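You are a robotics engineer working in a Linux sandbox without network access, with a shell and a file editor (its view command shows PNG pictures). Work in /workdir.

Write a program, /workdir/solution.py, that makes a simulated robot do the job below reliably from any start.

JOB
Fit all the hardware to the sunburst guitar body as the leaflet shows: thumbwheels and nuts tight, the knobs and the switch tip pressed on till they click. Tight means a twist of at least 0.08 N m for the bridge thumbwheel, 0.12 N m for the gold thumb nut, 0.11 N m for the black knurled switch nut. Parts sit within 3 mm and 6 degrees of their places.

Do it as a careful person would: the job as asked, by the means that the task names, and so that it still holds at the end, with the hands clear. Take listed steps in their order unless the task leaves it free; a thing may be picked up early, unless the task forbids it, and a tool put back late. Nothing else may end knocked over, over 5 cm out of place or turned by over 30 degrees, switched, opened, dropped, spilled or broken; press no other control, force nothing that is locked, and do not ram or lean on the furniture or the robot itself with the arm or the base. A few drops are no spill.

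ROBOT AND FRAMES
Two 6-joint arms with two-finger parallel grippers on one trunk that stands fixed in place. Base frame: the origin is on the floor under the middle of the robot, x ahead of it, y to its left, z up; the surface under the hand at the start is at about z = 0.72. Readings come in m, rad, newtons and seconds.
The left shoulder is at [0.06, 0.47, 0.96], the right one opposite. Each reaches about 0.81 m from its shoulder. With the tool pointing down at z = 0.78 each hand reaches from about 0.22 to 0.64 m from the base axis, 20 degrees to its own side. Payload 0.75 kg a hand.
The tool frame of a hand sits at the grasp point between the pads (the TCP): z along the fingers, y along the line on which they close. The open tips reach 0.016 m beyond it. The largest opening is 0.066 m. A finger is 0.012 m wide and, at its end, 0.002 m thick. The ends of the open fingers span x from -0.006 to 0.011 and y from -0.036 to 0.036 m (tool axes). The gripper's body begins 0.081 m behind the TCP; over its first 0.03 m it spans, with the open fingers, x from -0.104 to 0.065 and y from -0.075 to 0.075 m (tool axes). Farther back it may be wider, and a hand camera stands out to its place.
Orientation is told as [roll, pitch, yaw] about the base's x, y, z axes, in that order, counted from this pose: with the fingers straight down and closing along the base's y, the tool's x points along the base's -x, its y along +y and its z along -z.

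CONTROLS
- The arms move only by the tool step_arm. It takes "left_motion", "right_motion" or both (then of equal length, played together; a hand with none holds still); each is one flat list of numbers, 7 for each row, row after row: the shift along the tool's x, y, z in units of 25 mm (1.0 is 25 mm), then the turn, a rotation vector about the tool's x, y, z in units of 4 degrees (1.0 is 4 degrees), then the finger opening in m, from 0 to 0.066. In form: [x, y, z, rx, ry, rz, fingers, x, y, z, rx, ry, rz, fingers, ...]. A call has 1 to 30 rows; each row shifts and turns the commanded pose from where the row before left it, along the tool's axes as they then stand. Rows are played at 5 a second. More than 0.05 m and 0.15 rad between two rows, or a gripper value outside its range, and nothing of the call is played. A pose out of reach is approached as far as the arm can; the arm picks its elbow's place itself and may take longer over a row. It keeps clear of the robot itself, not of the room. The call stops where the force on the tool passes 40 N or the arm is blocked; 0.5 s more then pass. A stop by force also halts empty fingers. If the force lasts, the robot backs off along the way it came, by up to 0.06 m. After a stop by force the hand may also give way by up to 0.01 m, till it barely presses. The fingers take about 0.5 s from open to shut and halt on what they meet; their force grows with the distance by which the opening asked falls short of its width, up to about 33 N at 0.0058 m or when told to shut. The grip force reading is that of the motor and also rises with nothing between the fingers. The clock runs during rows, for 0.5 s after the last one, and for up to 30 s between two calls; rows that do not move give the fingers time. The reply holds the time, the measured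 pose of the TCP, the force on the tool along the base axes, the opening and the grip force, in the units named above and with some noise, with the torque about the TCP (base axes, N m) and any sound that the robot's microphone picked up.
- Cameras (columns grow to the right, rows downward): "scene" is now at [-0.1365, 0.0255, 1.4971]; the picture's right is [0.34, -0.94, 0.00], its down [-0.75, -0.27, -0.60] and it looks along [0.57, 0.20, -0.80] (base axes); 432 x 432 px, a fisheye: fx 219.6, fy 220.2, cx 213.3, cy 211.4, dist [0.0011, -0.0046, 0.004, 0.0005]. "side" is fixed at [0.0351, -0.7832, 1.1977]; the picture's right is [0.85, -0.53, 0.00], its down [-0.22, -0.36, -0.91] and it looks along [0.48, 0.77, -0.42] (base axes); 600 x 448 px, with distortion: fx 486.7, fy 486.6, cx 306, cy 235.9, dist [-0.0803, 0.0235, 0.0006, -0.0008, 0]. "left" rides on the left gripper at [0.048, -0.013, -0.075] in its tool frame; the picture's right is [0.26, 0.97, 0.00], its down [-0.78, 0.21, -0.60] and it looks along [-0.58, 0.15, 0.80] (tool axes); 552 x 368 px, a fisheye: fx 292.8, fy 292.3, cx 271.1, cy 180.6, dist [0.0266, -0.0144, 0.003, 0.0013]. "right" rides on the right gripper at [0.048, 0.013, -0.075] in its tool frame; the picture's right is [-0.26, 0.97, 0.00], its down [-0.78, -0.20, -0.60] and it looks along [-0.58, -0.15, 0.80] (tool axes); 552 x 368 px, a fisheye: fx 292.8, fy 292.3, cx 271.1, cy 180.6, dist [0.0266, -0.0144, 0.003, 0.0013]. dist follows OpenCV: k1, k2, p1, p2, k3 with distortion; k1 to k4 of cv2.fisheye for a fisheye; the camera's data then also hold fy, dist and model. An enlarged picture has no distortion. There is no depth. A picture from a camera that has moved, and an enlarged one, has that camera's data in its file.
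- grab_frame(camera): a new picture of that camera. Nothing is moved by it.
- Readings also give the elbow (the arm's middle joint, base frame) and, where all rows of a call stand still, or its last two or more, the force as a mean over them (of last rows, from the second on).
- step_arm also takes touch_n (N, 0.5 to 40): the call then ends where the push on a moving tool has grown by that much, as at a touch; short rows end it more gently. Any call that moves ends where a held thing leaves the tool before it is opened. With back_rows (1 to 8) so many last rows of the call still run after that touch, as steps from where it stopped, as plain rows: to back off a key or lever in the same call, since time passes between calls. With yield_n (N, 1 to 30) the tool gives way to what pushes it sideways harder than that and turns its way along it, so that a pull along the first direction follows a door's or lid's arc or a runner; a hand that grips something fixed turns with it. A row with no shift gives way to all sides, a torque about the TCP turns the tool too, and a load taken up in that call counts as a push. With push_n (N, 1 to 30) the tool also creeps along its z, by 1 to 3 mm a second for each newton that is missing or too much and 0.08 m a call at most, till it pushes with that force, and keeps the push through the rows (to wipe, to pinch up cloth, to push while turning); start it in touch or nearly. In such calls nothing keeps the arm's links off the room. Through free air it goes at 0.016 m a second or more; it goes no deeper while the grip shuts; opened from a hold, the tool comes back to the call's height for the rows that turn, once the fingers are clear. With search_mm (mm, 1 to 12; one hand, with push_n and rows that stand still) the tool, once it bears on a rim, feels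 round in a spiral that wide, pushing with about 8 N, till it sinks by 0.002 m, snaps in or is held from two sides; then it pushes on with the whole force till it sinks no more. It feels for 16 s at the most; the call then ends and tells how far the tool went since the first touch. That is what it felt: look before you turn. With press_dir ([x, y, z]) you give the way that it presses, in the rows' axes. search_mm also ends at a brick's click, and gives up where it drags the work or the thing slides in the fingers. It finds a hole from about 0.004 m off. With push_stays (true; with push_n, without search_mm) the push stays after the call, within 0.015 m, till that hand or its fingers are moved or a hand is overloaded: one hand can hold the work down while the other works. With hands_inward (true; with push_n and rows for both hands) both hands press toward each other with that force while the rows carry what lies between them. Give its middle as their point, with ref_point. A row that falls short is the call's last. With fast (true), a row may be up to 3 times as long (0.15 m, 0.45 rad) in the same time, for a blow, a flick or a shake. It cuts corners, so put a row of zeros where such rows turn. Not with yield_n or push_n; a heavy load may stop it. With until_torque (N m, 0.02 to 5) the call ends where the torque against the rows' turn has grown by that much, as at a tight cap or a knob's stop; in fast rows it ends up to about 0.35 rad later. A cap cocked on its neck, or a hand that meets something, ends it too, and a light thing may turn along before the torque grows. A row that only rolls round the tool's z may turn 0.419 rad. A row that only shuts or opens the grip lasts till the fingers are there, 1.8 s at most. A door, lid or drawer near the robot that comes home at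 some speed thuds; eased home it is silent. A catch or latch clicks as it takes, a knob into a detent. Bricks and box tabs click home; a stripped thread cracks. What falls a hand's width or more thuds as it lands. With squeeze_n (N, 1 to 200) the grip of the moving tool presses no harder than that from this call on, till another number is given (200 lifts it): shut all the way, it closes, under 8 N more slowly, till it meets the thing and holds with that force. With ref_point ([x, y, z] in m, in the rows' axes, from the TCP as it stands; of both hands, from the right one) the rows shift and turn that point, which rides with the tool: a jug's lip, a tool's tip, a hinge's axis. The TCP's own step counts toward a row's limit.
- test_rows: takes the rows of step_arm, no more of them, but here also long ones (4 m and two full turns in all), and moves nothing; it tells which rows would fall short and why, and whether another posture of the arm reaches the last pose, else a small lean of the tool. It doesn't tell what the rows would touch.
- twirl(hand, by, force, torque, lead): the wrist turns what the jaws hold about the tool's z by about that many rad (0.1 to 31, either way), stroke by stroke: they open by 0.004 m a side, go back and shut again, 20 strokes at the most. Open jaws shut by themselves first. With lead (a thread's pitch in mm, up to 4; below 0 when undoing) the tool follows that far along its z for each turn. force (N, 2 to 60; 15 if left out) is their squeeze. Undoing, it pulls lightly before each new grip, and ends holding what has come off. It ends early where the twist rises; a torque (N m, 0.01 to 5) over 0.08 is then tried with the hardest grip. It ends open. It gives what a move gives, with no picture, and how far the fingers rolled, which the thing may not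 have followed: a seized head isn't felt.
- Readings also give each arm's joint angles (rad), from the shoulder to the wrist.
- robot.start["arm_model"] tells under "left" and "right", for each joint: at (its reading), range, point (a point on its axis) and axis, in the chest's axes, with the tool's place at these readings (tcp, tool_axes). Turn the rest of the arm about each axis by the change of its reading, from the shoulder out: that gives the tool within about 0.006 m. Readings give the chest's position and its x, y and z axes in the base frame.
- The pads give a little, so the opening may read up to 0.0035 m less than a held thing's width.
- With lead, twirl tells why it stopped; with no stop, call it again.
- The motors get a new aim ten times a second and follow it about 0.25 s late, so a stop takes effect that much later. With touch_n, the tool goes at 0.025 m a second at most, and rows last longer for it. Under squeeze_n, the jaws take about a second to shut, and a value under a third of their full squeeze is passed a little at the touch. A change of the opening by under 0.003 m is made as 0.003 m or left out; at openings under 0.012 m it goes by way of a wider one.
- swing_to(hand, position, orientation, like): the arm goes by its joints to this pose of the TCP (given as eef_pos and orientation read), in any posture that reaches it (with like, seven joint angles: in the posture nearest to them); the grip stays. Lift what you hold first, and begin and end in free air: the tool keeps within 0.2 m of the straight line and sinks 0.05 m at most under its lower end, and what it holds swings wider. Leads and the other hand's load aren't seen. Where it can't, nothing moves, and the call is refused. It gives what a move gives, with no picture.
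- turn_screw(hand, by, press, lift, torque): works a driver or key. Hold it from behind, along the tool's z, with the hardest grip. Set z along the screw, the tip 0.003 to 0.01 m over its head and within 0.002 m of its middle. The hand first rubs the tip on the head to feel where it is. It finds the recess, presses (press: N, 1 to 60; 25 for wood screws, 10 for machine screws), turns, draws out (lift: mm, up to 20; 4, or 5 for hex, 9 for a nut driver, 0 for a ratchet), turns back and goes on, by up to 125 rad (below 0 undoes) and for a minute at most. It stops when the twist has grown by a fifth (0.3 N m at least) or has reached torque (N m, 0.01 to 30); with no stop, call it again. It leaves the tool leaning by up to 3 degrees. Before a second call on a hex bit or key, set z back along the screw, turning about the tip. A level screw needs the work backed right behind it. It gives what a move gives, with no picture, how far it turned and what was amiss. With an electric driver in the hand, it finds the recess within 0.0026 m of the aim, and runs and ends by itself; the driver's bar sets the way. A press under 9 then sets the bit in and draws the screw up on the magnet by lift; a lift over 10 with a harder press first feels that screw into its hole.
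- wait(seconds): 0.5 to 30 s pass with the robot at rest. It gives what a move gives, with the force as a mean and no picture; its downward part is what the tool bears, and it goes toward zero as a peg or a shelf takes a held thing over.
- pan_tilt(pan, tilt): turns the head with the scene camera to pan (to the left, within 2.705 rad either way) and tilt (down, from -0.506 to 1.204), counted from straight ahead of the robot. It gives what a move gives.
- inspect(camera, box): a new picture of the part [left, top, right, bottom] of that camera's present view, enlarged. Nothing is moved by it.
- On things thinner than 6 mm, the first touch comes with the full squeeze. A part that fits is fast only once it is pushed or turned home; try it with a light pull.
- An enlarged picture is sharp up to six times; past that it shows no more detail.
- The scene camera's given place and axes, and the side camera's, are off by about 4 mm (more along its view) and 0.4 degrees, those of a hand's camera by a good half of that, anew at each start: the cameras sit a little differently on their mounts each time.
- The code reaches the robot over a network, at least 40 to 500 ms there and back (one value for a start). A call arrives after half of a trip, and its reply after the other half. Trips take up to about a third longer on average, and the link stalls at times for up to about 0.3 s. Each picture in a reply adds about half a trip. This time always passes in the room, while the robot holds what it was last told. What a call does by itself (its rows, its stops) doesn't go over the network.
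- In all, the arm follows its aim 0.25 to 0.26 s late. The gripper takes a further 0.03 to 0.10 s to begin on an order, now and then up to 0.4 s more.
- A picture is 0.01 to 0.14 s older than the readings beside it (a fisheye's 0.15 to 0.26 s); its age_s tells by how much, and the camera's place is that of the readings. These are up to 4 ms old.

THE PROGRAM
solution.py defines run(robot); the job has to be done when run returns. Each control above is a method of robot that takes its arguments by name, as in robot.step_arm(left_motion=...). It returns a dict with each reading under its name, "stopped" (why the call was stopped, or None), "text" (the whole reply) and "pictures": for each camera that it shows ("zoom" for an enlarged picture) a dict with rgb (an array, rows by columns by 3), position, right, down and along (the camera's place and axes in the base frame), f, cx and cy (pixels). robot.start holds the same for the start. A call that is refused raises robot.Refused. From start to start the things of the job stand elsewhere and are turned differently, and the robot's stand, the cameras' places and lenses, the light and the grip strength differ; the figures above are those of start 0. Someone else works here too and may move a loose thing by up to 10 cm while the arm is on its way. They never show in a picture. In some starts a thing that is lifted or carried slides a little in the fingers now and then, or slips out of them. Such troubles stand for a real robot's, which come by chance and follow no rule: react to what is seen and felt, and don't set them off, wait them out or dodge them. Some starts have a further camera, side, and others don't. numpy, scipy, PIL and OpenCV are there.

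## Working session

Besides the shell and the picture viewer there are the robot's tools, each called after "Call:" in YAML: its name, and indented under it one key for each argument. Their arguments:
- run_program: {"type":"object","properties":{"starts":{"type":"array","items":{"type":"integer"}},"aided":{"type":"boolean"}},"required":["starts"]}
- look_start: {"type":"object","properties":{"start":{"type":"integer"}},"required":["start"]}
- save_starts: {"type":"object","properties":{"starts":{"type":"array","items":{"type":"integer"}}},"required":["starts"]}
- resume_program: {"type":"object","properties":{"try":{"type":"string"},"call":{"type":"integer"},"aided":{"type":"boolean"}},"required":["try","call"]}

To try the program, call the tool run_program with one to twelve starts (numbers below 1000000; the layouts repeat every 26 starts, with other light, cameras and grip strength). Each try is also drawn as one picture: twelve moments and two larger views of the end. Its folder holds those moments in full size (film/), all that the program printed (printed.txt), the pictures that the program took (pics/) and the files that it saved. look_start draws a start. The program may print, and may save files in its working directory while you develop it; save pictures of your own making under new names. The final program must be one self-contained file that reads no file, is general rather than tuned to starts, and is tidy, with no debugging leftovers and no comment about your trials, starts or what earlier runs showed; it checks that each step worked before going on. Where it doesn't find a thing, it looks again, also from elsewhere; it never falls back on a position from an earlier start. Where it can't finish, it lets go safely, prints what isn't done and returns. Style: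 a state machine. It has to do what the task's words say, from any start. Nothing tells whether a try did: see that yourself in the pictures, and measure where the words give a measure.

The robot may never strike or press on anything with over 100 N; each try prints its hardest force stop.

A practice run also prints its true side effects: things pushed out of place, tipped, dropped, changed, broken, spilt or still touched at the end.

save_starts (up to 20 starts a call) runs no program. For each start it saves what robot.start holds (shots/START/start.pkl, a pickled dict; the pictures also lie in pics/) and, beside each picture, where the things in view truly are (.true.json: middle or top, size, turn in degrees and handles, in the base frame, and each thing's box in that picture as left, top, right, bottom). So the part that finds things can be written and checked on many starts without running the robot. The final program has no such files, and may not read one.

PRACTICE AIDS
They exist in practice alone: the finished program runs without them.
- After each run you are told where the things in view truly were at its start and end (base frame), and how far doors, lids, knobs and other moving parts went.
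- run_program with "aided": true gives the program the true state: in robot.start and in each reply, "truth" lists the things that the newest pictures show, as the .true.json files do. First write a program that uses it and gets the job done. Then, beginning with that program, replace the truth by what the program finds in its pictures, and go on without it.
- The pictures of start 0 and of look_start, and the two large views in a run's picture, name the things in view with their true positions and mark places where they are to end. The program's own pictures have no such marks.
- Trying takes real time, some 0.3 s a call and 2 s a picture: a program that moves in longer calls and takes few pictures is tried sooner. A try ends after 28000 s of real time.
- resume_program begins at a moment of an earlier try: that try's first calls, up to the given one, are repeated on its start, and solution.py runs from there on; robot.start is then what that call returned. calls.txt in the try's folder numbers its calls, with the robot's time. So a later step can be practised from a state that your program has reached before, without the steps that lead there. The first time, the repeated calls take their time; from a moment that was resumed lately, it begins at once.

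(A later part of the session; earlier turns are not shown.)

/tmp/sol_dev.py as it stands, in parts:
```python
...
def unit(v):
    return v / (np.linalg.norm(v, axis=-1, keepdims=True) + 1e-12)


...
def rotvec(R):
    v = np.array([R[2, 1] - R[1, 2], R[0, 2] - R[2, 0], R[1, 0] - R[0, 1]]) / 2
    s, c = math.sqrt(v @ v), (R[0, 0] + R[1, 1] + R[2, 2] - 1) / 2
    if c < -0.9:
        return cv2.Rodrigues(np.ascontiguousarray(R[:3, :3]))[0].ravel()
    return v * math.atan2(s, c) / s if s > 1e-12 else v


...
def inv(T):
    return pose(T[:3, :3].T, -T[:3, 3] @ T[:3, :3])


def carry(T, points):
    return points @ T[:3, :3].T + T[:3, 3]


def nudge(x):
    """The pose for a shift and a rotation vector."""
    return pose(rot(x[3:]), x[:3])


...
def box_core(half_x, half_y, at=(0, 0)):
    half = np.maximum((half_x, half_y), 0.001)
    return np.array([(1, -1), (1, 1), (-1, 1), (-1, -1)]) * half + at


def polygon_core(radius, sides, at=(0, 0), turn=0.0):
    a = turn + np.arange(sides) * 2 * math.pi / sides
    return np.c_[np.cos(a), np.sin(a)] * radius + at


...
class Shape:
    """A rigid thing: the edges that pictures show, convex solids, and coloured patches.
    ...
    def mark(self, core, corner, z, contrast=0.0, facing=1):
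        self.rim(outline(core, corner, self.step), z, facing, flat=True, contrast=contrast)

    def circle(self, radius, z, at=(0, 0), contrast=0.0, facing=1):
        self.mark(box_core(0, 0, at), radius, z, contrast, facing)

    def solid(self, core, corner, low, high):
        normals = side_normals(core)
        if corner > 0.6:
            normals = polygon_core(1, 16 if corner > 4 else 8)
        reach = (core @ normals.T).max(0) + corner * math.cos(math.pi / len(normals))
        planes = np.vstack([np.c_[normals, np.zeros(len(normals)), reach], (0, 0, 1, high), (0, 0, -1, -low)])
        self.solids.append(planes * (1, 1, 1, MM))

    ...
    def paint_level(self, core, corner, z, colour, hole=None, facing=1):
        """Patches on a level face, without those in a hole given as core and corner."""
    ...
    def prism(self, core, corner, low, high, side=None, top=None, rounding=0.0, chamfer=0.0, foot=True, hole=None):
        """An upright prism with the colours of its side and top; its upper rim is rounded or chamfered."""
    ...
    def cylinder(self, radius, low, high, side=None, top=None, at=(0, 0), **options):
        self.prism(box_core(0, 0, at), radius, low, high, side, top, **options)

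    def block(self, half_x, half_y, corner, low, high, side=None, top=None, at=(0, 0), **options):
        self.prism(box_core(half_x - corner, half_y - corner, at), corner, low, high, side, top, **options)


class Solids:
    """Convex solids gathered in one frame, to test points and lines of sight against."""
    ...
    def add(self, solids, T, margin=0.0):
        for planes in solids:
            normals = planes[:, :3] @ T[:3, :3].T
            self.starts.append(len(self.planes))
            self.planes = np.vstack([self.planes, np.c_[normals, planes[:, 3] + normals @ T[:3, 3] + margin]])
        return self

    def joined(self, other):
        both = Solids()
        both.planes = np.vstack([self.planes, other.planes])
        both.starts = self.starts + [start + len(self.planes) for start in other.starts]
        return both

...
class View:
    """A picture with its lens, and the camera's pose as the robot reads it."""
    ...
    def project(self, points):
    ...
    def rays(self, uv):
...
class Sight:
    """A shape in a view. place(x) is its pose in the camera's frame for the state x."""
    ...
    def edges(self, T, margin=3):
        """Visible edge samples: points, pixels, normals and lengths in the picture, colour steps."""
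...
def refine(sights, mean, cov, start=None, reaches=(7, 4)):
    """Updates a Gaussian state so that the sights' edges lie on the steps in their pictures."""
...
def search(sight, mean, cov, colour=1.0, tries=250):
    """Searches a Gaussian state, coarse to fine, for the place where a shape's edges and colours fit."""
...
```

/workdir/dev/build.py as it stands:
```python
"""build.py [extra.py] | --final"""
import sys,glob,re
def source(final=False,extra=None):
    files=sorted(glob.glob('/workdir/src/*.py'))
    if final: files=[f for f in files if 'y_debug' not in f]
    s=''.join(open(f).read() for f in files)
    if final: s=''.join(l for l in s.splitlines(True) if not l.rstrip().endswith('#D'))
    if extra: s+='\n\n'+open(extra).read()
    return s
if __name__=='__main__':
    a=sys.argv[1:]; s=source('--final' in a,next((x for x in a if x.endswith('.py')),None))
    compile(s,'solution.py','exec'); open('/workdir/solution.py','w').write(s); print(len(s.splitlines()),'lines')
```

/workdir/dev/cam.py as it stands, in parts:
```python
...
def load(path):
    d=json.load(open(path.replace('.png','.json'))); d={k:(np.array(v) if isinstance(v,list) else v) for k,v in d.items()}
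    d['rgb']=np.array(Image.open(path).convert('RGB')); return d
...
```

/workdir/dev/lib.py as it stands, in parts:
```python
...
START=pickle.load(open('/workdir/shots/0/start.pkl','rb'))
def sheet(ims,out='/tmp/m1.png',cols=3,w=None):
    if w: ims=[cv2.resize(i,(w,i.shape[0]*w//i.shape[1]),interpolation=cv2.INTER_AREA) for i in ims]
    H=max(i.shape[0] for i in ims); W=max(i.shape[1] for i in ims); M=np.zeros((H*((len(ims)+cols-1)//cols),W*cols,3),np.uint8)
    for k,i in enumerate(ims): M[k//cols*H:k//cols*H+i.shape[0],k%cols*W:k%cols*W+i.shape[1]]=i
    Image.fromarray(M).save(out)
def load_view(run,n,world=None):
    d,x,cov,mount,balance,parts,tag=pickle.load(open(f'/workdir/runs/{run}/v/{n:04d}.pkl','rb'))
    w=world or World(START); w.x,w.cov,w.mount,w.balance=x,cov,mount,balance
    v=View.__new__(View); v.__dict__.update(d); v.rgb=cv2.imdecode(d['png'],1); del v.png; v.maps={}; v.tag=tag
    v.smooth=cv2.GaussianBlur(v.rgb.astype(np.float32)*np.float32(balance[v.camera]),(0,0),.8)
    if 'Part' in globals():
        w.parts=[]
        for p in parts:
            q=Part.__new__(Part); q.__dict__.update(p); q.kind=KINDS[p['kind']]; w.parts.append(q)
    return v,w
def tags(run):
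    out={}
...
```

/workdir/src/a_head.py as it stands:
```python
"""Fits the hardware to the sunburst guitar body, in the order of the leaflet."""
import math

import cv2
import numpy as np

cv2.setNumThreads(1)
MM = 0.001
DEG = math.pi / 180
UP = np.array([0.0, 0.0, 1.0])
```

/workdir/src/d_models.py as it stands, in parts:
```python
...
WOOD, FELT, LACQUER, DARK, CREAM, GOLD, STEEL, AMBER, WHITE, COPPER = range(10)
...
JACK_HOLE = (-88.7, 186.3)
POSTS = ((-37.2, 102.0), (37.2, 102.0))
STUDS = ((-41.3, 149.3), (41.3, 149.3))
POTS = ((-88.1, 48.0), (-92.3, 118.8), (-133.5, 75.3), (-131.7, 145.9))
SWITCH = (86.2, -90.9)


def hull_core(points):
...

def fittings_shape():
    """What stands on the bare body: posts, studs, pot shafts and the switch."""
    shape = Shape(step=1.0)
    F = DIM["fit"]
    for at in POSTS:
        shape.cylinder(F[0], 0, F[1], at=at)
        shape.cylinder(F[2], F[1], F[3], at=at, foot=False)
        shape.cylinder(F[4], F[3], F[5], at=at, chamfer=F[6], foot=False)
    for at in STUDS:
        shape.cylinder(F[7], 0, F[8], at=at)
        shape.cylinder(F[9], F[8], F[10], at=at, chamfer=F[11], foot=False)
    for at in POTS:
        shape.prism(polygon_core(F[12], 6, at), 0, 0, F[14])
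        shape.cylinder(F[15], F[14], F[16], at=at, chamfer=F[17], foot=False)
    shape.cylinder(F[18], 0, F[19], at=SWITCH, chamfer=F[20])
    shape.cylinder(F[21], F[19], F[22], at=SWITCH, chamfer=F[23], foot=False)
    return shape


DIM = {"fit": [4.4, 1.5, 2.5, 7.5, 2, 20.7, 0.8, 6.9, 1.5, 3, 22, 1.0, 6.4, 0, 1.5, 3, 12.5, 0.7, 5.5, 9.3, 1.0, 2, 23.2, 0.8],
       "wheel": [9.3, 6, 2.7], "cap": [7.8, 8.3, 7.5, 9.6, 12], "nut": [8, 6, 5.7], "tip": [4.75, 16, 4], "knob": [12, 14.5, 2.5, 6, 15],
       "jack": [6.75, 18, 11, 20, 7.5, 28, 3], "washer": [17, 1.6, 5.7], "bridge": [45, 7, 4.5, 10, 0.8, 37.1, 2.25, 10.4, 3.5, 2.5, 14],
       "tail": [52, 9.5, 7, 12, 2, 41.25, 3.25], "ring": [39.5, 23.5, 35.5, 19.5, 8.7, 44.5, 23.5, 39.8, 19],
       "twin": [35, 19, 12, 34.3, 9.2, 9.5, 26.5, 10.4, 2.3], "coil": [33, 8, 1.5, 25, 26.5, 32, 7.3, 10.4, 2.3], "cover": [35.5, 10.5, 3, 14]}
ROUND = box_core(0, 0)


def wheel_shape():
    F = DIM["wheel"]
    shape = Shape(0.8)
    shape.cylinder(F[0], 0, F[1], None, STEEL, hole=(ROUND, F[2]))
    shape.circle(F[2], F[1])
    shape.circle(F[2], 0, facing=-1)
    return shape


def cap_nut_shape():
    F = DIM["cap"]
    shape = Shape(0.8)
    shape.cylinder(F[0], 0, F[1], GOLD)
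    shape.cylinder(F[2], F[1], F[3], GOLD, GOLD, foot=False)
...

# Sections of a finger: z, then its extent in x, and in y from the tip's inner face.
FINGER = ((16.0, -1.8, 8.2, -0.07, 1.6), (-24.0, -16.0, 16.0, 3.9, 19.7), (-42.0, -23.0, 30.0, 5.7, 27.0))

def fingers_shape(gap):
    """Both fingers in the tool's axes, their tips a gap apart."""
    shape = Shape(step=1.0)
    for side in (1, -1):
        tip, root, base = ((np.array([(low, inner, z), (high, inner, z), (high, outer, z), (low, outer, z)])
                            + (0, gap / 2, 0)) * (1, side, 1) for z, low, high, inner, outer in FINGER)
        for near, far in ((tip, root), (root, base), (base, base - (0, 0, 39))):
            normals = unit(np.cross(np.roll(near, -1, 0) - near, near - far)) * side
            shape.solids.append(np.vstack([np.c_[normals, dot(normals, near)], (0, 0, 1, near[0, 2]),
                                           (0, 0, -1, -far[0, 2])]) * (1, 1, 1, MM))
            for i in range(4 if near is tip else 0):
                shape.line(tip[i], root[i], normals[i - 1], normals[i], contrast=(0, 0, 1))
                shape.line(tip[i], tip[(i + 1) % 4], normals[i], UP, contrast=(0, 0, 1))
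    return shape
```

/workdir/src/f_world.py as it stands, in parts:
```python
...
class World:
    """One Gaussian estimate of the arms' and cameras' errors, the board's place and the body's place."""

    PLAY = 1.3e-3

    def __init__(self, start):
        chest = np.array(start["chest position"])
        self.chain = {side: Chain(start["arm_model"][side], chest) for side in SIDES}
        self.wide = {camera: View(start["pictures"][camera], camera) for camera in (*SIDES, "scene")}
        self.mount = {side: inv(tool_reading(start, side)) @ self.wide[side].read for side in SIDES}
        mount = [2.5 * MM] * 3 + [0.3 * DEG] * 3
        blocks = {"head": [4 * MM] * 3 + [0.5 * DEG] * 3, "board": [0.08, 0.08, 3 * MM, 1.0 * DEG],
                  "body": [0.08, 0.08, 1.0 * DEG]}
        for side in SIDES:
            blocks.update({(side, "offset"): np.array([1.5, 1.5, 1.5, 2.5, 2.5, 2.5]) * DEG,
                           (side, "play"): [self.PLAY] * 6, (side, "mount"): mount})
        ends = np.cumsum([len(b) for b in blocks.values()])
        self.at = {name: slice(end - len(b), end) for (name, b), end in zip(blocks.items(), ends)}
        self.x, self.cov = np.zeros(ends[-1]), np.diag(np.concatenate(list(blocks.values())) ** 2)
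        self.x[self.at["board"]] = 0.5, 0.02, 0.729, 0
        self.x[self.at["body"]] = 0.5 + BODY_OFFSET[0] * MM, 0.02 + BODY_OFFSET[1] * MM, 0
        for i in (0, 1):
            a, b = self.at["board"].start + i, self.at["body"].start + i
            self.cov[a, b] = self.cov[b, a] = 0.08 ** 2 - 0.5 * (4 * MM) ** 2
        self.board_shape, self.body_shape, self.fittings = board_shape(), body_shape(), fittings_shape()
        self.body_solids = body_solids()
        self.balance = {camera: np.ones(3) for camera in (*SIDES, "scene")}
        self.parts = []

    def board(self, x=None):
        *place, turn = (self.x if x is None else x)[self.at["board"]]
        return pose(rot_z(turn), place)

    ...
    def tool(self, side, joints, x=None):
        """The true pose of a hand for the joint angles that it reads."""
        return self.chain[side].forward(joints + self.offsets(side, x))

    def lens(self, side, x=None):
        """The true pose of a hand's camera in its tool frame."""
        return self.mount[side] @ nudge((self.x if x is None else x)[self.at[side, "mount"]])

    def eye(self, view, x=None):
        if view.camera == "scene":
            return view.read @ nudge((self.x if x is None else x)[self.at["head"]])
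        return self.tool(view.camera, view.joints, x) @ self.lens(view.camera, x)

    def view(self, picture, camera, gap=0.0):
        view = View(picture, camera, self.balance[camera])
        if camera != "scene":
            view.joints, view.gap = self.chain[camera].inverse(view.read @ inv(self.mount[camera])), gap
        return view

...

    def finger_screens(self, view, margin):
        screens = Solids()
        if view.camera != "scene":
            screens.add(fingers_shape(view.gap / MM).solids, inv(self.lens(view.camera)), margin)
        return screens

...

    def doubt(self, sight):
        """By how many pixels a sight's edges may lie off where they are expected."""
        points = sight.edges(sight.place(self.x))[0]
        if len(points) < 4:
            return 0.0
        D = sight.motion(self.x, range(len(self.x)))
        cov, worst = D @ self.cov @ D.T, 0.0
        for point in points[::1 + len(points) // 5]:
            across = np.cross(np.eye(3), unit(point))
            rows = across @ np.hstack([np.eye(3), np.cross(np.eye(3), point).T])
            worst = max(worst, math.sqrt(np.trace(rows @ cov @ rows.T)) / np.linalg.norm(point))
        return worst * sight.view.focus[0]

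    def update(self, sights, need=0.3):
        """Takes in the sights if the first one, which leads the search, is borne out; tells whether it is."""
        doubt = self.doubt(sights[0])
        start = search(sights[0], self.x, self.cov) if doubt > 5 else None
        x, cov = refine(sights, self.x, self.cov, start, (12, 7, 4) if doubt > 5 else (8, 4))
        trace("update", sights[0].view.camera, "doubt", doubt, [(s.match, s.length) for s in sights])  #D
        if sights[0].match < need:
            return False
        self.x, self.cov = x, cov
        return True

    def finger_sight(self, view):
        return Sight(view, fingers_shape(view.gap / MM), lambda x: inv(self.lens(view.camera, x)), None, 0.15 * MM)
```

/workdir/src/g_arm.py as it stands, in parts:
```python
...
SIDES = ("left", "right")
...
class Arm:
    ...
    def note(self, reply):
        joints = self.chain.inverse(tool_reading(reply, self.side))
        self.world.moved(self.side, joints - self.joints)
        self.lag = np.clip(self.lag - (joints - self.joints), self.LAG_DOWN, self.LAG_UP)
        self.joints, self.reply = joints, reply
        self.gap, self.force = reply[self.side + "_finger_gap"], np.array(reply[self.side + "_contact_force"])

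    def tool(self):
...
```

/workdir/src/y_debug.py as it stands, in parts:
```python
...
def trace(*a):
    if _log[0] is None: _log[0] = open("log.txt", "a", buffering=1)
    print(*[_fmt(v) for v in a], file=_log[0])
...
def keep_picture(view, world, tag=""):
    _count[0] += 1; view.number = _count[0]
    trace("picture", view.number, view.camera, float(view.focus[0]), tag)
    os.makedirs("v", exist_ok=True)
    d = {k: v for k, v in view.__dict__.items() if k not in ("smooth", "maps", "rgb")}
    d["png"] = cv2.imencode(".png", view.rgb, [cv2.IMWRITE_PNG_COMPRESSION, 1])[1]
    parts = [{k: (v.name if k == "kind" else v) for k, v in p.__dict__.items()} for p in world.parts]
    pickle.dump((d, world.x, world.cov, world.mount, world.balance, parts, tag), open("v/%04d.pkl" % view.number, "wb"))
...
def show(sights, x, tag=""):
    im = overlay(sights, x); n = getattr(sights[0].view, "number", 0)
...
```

View /tmp/m1.png

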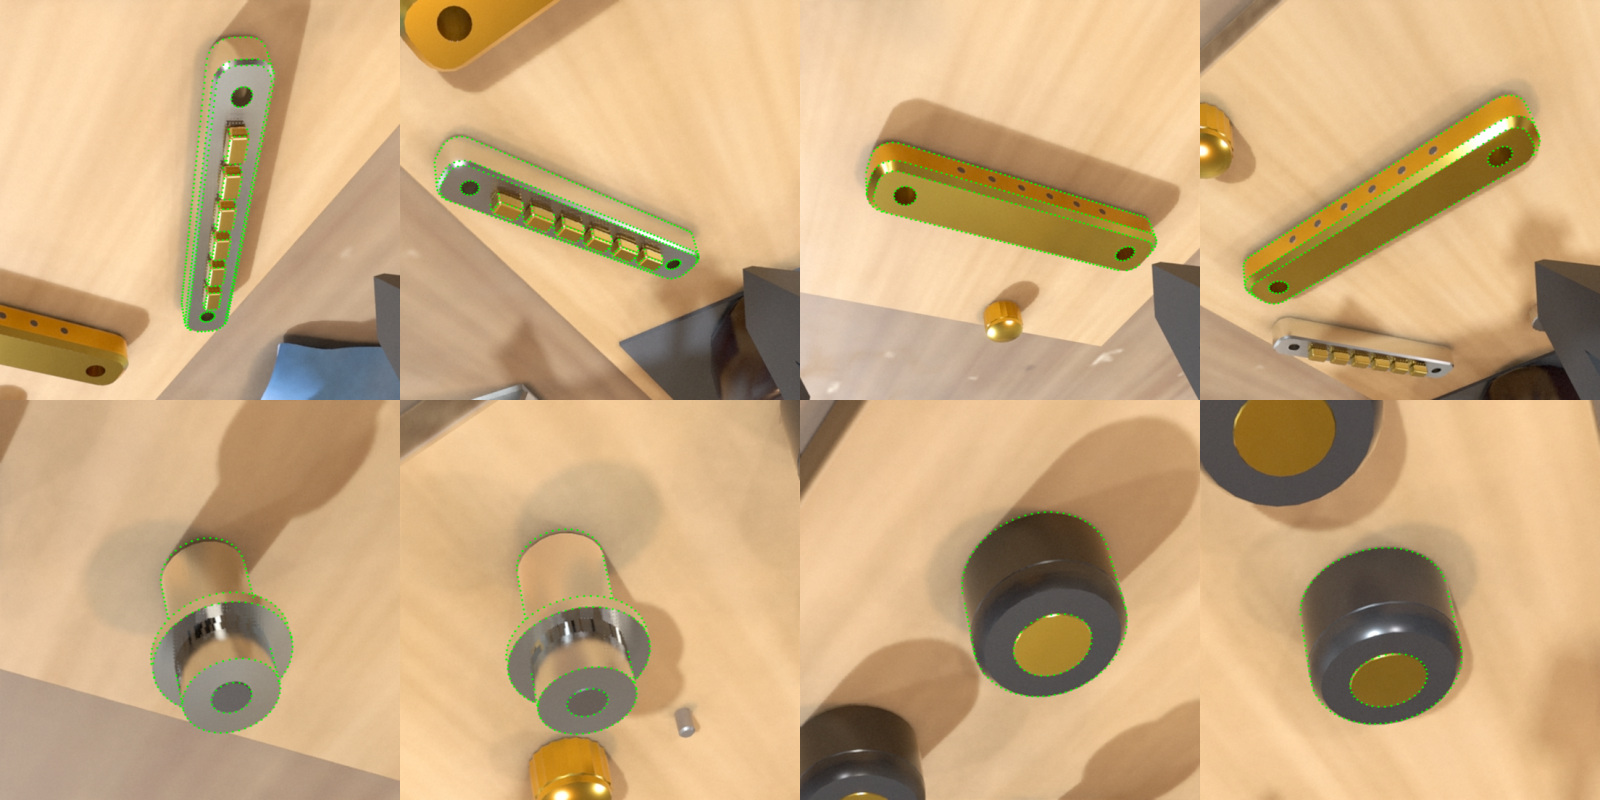

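```bash
cd /workdir; cp -r src /tmp/src_old; grep -h offsets runs/01[23]*/log.txt | cut -c1-330; python3 - <<'E'
s=open('src/d_models.py').read()
a=s.index('def fittings_shape'); b=s.index('# Sections of a finger')
new='''def fittings_shape():
    """What stands on the bare body: posts, studs, pot shafts and the switch."""
    shape = Shape(step=1.0)
    for at in POSTS:
        shape.cylinder(4.5, 0, 1.8, at=at)
        shape.cylinder(2.5, 1.8, 8.1, at=at, foot=False)
        shape.cylinder(2.0, 8.1, 21.1, at=at, chamfer=0.8, foot=False)
    for at in STUDS:
        shape.cylinder(6.95, 0, 2.7, at=at)
        shape.cylinder(3.0, 2.7, 22.1, at=at, chamfer=1.0, foot=False)
    for at in POTS:
        shape.prism(polygon_core(6.6, 6, at), 0, 0, 1.4)
        shape.cylinder(3.0, 1.4, 13.2, at=at, chamfer=0.7, foot=False)
    shape.cylinder(5.5, 0, 9.1, at=SWITCH, chamfer=1.0)
    shape.cylinder(2.0, 9.1, 23.1, at=SWITCH, chamfer=0.8, foot=False)
    return shape


def ring_nut_shape(radius, height, bore, side, top):
    shape = Shape(0.8)
    shape.cylinder(radius, 0, height, side, top, hole=(ROUND, bore))
    shape.circle(bore, height)
    return shape


def cap_nut_shape():
    shape = Shape(0.8)
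    shape.cylinder(7.87, 0, 9, GOLD)
    shape.cylinder(7.4, 9, 10.2, GOLD, GOLD, foot=False)
    shape.circle(3.3, 0, facing=-1)
    return shape


def tip_shape():
    shape = Shape(0.7)
    shape.cylinder(5, 0, 17, CREAM, CREAM, rounding=4.7)
    return shape


def knob_shape(colour):
    shape = Shape(1.0)
    shape.cylinder(11.9, 0, 15.2, colour, colour, rounding=2.9, hole=(ROUND, 6))
    shape.circle(6, 15.3)
    shape.paint_level(ROUND, 6, 15.3, GOLD)
    shape.paint_level(ROUND, 11.9, 0, colour, facing=-1)
    return shape


def jack_shape():
    shape = Shape(1.0)
    shape.cylinder(7, 0, 18)
    shape.cylinder(11, 18, 20, None, STEEL)
    shape.cylinder(7.5, 20, 28, None, STEEL, foot=False)
    shape.circle(3.1, 28.2)
    return shape


def bridge_shape():
    shape = Shape(1.4)
    shape.block(45, 7, 5.2, 0.9, 10.2, None, STEEL, chamfer=0.8)
    for end in (-1, 1):
        shape.circle(2.4, 10.2, (end * 37, 0))
    for i in range(6):
        shape.block(3.8, 2.35, 0.5, 10.2, 14, GOLD, GOLD, ((i - 2.5) * 10.4, 0), rounding=0.5, foot=False)
    return shape


def tailpiece_shape():
    shape = Shape(1.6)
    shape.block(52, 9.5, 7.2, 2, 12, GOLD, GOLD, chamfer=2)
    for end in (-1, 1):
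        shape.circle(3.4, 12, (end * 41, 0))
    return shape


def ring_shape():
    shape = Shape(1.6)
    shape.block(44.3, 23.4, 0.6, 0, 8.3, CREAM, CREAM, rounding=0.5, hole=(box_core(35.9, 19.8), 0))
    shape.mark(box_core(34.4, 18.3), 1.5, 8.3)
    shape.solids = []
    for side in (-1, 1):
        shape.solid(box_core(44.3, 1.8, (0, side * 21.6)), 0, 0, 8.3)
        shape.solid(box_core(4.2, 23.4, (side * 40.1, 0)), 0, 0, 8.3)
        for end in (-1, 1):
            shape.circle(1.7, 8.6, (end * 40.1, side * 18))
    return shape


def twin_shape(colour):
    shape = Shape(1.8)
    shape.block(34.7, 18.3, 0.6, 0, 12.3, rounding=0.8)
    for side in (-1, 1):
        shape.block(35, 9.5, 9.2, 12.3, 26.7, colour, colour, (0, side * 9.5), chamfer=0.6)
        for i in range(6):
            shape.circle(2.3, 27, ((i - 2.5) * 10, side * 9.5))
    return shape


def coil_shape():
    shape = Shape(1.5)
    shape.block(33, 7.8, 0.4, 0, 1.5, rounding=0.3)
    shape.block(32, 7.6, 7.3, 1.5, 24.2, COPPER)
    shape.block(33, 7.8, 0.4, 24.2, 26, None, DARK, rounding=0.3)
    for i in range(6):
        shape.circle(2.25, 26.4, ((i - 2.5) * 10, 0))
    return shape


def cover_shape():
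    shape = Shape(1.5)
    shape.block(35.8, 10.65, 3.3, 0, 13.7, WHITE, WHITE, rounding=0.4)
    return shape


'''
s=s[:a]+new+s[b:]
s=s.replace("POSTS = ((-37.2, 102.0), (37.2, 102.0))","POSTS = ((-37.1, 102.0), (37.1, 102.0))").replace("STUDS = ((-41.3, 149.3), (41.3, 149.3))","STUDS = ((-41.1, 149.2), (41.1, 149.2))")
s=s.replace("SWITCH = (86.2, -90.9)\n","SWITCH = (86.2, -90.9)\nROUND = box_core(0, 0)\n")
open('src/d_models.py','w').write(s)
E
grep -n "def show\|def keep" src/y_debug.py; cat runs/013_start1/printed.txt | head; ls runs/013_start1 runs/013_start1/film | head -40
```

```text
left offsets [-0.2  0.3 -0.2 -0.   0.6  0.1] mount [ 47.5 -14.6 -73. ] [ -1.3  -1.7   1.6  -5.1   8.3 -10.4] board [473.   67.5 730.1  -3. ] body [473.1  73.7  -3.3]
right offsets [ 1.9  0.4 -0.7 -3.2 -2.1 -0.9] mount [ 52.4  11.  -77.8] [-2.8 -1.1 -4.8 -0.8  4.8 -5.6] board [475.7  74.3 731.3   8.8] body [475.8  80.5   8.7]
left offsets [ 0.9  0.2 -0.2 -1.8  1.2  2.5] mount [ 47.7 -12.9 -75.2] [ 0.3  0.3 -0.2 -3.5  3.7 -2.5] board [423.3  68.2 728.5  -1.4] body [423.3  74.8  -2. ]
right offsets [ 0.7  0.5 -0.6 -2.4  1.6 -1.1] mount [ 47.2  10.7 -75.6] [-1.4  1.7  0.3 -5.1 -1.9  1.5] board [422.7  67.2 728.3  -2.3] body [422.7  73.6  -2.8]
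left offsets [ 0.2 -0.1  0.3  0.   0.3 -0.2] mount [ 46.9 -13.  -70.5] [ 0.2 -2.3  4.2 -4.9  2.7 -3.6] board [474.1  69.9 728.6   0.2] body [474.1  75.8  -0.9]
right offsets [ 1.6  0.5 -0.7 -3.1 -2.2 -1.7] mount [ 51.   12.1 -73.9] [-1.4 -2.5 -1.  -1.   1.6  0.5] board [478.2  74.1 726.7  10.6] body [478.4  79.9  10.3]
left offsets [ 1.   0.1 -0.1 -1.8  1.1  2.3] mount [ 47.6 -12.9 -75.2] [ 0.3  0.4 -0.1 -2.1  3.8 -3. ] board [423.7  68.9 728.6   2.3] body [423.8  75.    0.8]
right offsets [ 0.7  0.5 -0.7 -2.3  1.7 -1.2] mount [ 47.1  10.7 -75.5] [-1.3  1.7  0.4 -4.6 -2.5  1.8] board [421.5  68.5 728.5   0.1] body [421.8  74.5  -1.3]
15:def keep_picture(view, world, tag=""):
31:def show(sights, x, tag=""):
runs/013_start1:
calls.txt
film
film.png
log.txt
o
pics
printed.txt
solution.py
v

runs/013_start1/film:
00_0s.png
01_16s.png
02_44s.png
03_64s.png
04_81s.png
05_103s.png
06_131s.png
07_159s.png
08_191s.png
09_234s.png
10_282s.png
11_320s.png
```

```bash
cd /workdir; python3 - <<'E'
s=open('src/d_models.py').read()
s+='''

class Kind:
    """A kind of part: its size, and from what height up and across what width the fingers take it."""

    def __init__(self, name, shape, half_x, half_y, height, grip_low, grip_width=None, count=1):
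        self.name, self.shape, self.count = name, shape, count
        self.round = half_x == half_y
        self.half, self.height = np.array([half_x, half_y]) * MM, height * MM
        self.grip_low, self.grip_width = grip_low * MM, (grip_width or 2 * half_y) * MM
        self.middle = np.array([0, 0, self.height / 2])
        self.radius = math.hypot(half_x, height / 2) * MM
        bounds = Shape()
        bounds.solid(*((ROUND, half_x + 0.1) if self.round else (box_core(half_x, half_y), 0)), 0, height)
        self.hull = bounds.solids[0]
        rim = polygon_core(half_x, 12) if self.round else box_core(half_x, half_y)
        self.corners = np.vstack([np.c_[rim, np.full(len(rim), z)] for z in (0, height)]) * MM


KINDS = {kind.name: kind for kind in (
    Kind("pickup ring", ring_shape(), 44.3, 23.4, 8.3, 1.8, count=2),
    Kind("cream pickup", twin_shape(CREAM), 35, 19, 26.7, 19.5),
    Kind("black pickup", twin_shape(DARK), 35, 19, 26.7, 19.5),
    Kind("tailpiece", tailpiece_shape(), 52, 9.5, 12, 2.5),
    Kind("coil cover", cover_shape(), 35.8, 10.65, 13.7, 4),
    Kind("copper coil", coil_shape(), 33, 7.8, 26, 19),
    Kind("bridge", bridge_shape(), 45, 7, 14, 2),
    Kind("washer", ring_nut_shape(17, 1.6, 5.9, CREAM, CREAM), 17, 17, 1.6, -1.2),
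    Kind("black knob", knob_shape(DARK), 11.9, 11.9, 15.2, 3, count=2),
    Kind("amber knob", knob_shape(AMBER), 11.9, 11.9, 15.2, 3, count=2),
    Kind("jack", jack_shape(), 11, 11, 28, 21.2, 15),
    Kind("thumb nut", cap_nut_shape(), 7.9, 7.9, 12, 2, count=2),
    Kind("switch nut", ring_nut_shape(8.15, 6, 5.8, DARK, DARK), 8.15, 8.15, 6, 1.3),
    Kind("thumbwheel", ring_nut_shape(9.05, 6.1, 2.8, None, STEEL), 9.05, 9.05, 6.1, 1.3, count=2),
    Kind("switch tip", tip_shape(), 5, 5, 17, 3))}


class Part:
    """A piece of hardware. Its pose is kept in the frame of what bears it: board, body or a hand."""

    def __init__(self, kind, parent, local):
        self.kind, self.parent, self.local = kind, parent, local
        self.known, self.fitted = True, False
'''
open('src/d_models.py','w').write(s)

s=open('src/f_world.py').read()
s=s.replace('''"""One Gaussian estimate of the arms' and cameras' errors, the board's place and the body's place."""''','''"""One Gaussian estimate of the arms' and cameras' errors, the board, the body and the part in hand."""''')
s=s.replace('''"body": [0.08, 0.08, 1.0 * DEG]}''','''"body": [0.08, 0.08, 1.0 * DEG], "part": [0.0] * 6}''')
s=s.replace('''        self.parts = []
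''','''        self.parts, self.tracked, self.joints = [], None, {}
''')
a=s.index('    def finger_screens'); b=s.index('    def doubt')
s=s[:a]+'''    def frame(self, name, x=None):
        if name in SIDES:
            return self.tool(name, self.joints[name], x)
        return self.board(x) if name == "board" else self.body(x)

    def pose_of(self, part):
        return self.frame(part.parent) @ part.local

    def track(self, part, cov, parent=None):
        """Makes a part the one that is estimated, with a covariance in its own axes."""
        if parent:
            part.parent, part.local = parent, inv(self.frame(parent)) @ self.pose_of(part)
        block, self.tracked = self.at["part"], part
        self.cov[block], self.cov[:, block] = 0, 0
        self.cov[block, block] = cov
        if part.kind.round:
            self.cov[block.stop - 1], self.cov[:, block.stop - 1] = 0, 0

    def seen_from(self, view, name, x=None):
        """A frame's pose in the camera of a view."""
        if name == view.camera:
            return inv(self.lens(name, x))
        return inv(self.eye(view, x)) @ self.frame(name, x)

    def screens(self, view, but=None, margin=1.2 * MM):
        """What may hide things in a view: the fingers and the parts."""
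        screens = Solids()
        if view.camera != "scene":
            screens.add(fingers_shape(round(view.gap / MM)).solids, inv(self.lens(view.camera)), margin)
        axis = view.rays(view.size / 2)
        field = math.acos((view.rays(np.array([(0, 0), (1, 0), (0, 1), (1, 1)]) * view.size) @ axis).min())
        frames = {name: self.seen_from(view, name) for name in {part.parent for part in self.parts}}
        for part in self.parts:
            T = frames[part.parent] @ part.local
            middle = carry(T, part.kind.middle)
            near = math.acos(unit(middle) @ axis) < field + 1.3 * part.kind.radius / np.linalg.norm(middle)
            if part is not but and part.known and near:
                screens.add([part.kind.hull], T, margin if but is None else 0.3 * margin)
        return screens

    def fixed_sights(self, view):
        """The body, its fittings and the board as far as the view shows them, the longest first."""
        screens, body = self.screens(view), self.seen_from(view, "body")
        on_body = lambda x: self.seen_from(view, "body", x)
        standing = Solids().add(self.fittings.solids, body, 1 * MM)
        bulk = Solids().add(self.body_solids, body, 6 * MM)
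        sights = [Sight(view, self.body_shape, on_body, screens.joined(standing), 0.3 * MM),
                  Sight(view, self.board_shape, lambda x: self.seen_from(view, "board", x),
                        screens.joined(bulk), 0.6 * MM)]
        if view.focus[0] > 3000 * np.linalg.norm(body[:3, 3]):
            sights.append(Sight(view, self.fittings, on_body, screens, 0.1 * MM))
        lengths = [sight.edges(sight.place(self.x))[3].sum() for sight in sights]
        return [sights[i] for i in np.argsort(lengths)[::-1] if lengths[i] > 60]

    def part_sight(self, view):
        part = self.tracked
        screens = self.screens(view, but=part)
        if part.parent != "board":
            body = self.seen_from(view, "body")
            screens.add(self.fittings.solids + self.body_solids, body, 0.3 * MM)
        place = lambda x: self.seen_from(view, part.parent, x) @ part.local @ nudge(x[self.at["part"]])
        return Sight(view, part.kind.shape, place, screens)

'''+s[b:]
a=s.index('    def update'); 
s=s[:a]+'''    def update(self, sights, need=0.3):
        """Takes in those sights that are borne out; tells whether any is."""
        while sights:
            doubt = self.doubt(sights[0])
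            start = search(sights[0], self.x, self.cov) if doubt > 5 else None
            x, cov = refine(sights, self.x, self.cov, start, (12, 7, 4) if doubt > 5 else (8, 4))
            note_update(self, sights, doubt, x)  #D
            good = [sight for sight in sights if sight.match >= need]
            if len(good) == len(sights):
                if self.tracked:
                    self.tracked.local = self.tracked.local @ nudge(x[self.at["part"]])
                x[self.at["part"]] = 0
                self.x, self.cov = x, cov
                return True
            sights = good or sights[1:]
        return False

    def take_in(self, view, part=False):
        """Updates from what is fixed in a view, then from the tracked part; tells whether each was seen."""
        sights = self.fixed_sights(view)
        fixed = self.update(sights)
        if part:
            sights.append(self.part_sight(view))
            part = self.update(sights[-1:], 0.38)
        show(sights, self.x, self.tracked.kind.name if self.tracked else "")  #D
        return fixed, part

    def finger_sight(self, view):
        return Sight(view, fingers_shape(view.gap / MM), lambda x: inv(self.lens(view.camera, x)), None, 0.15 * MM)
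'''
open('src/f_world.py','w').write(s)

s=open('src/d_models.py').read()
s=s.replace("def fingers_shape(gap):","@functools.lru_cache(maxsize=80)\ndef fingers_shape(gap):")
open('src/d_models.py','w').write(s)
s=open('src/a_head.py').read().replace("import math","import functools\nimport math"); open('src/a_head.py','w').write(s)
s=open('src/g_arm.py').read().replace("        self.joints, self.reply = joints, reply\n","        self.joints, self.reply = joints, reply\n        self.world.joints[self.side] = joints\n"); open('src/g_arm.py','w').write(s)
s=open('src/y_debug.py').read()
s+='''def note_update(world, sights, doubt, x):
    s = sights[0]; a, b = s.place(world.x), s.place(x); c = inv(a)[:3, :3]
    p = getattr(s, "pivot", a[:3, 3]); moved = carry(b @ inv(a), p) - p
    names = {id(world.body_shape): "body", id(world.board_shape): "board", id(world.fittings): "fit"}
    trace("  update", getattr(s.view, "number", 0), "doubt", doubt, " ".join("%s %.2f/%d" % (names.get(id(t.shape), "part"), t.match, t.length) for t in sights), "by", c @ moved * 1e3, rotvec(inv(a) @ b) / DEG)
def experiment():
    return int(os.getcwd().rsplit("start", 1)[1])
'''
s=s.replace('''    parts = [{k''','''    d["all_joints"] = dict(world.joints); d["tracked"] = world.parts.index(world.tracked) if world.tracked in world.parts else None
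    parts = [{k''')
s=s.replace('''def show(sights, x, tag=""):
''','''def show(sights, x, tag=""):
    if not sights: return
''')
open('src/y_debug.py','w').write(s)
s=open('dev/lib.py').read()
s=s.replace("    return v,w\n","        w.joints=d.get('all_joints',{}); w.tracked=w.parts[d['tracked']] if d.get('tracked') is not None else None\n    return v,w\n")
open('dev/lib.py','w').write(s)
E
python3 - <<'E'
exec(open('/workdir/dev/lib.py').read())
w=World(START); c=w.chain['left']; print(c.upper,c.fore,c.hand,np.round(c.range,3).tolist(),c.shoulder)
E
tail -5 runs/013_start1/log.txt; grep -c . runs/013_start1/calls.txt; tail -3 runs/013_start1/calls.txt | cut -c1-200
```

```text
0.3058227264282365 0.30003294819069454 0.19973046838176692 [[-3.054, 3.054], [-1.815, 1.222], [0.035, 3.107], [-3.054, 3.054], [-1.833, 2.199], [-3.054, 3.054]] [0.1 0.5 1. ]
update right doubt 2.49 ((0.573 598) (0.0935 63.1))
picture 104 right 865 
TAG 104 six-saddle_bridge [ 623.3 -241.4  733.8]
right t 315 5 miss [ 0.  -0.9 -2.7 -2.6 -3.1  2.1] dq [-0.9  1.2  6.3 -0.3 -7.5 -8.2] F [ 1.   0.2 -3.8] gap 0.066 None  
right t 320 17 miss [ -1.4   2.1   3.4   9.  -25.   -1.3] dq [-10.1 -19.6   9.   20.5  -5.3 -11.6] F [ 4.5 -3.7  1.1] gap 0.066 None  
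168
166 313.6 s inspect
167 315.4 s step_arm
168 319.5 s step_arm
```

```bash
cd /workdir; ls shots/7/pics shots/2/pics; python3 - <<'E'
exec(open('/workdir/dev/lib.py').read())
ims=[]
for n in (7,2,0):
    S=pickle.load(open(f'shots/{n}/start.pkl','rb')); v=View(S['pictures']['scene'],'scene')
    import json
    T=json.load(open(f'shots/{n}/pics/000_scene.true.json')); W=[t for t in T if 'washer' in t['name']][0]['centre']
    xs=np.arange(W[0]+.30,W[0]-.16,-.001); ys=np.arange(W[1]+.08,W[1]-.26,-.001)
    P=np.stack([*np.meshgrid(xs,ys,indexing='ij'),np.full((len(xs),len(ys)),.735)],-1)
    for cam in ('scene','right'):
        v=View(S['pictures'][cam],cam); uv=v.project(carry(inv(v.read),P)); im=cv2.remap(v.rgb,uv.astype(np.float32),None,cv2.INTER_CUBIC); ims.append(im)
    print(n,W,xs[0],ys[0])
sheet(ims,cols=4)
E
```

```text
shots/2/pics:
000_left.json
000_left.png
000_left.true.json
000_right.json
000_right.png
000_right.true.json
000_scene.json
000_scene.png
000_scene.true.json
000_side.json
000_side.png
000_side.true.json

shots/7/pics:
000_left.json
000_left.png
000_left.true.json
000_right.json
000_right.png
000_right.true.json
000_scene.json
000_scene.png
000_scene.true.json
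000_side.json
000_side.png
000_side.true.jsonTraceback (most recent call last):
  File "<stdin>", line 6, in <module>
TypeError: string indices must be integers, not 'str'
```

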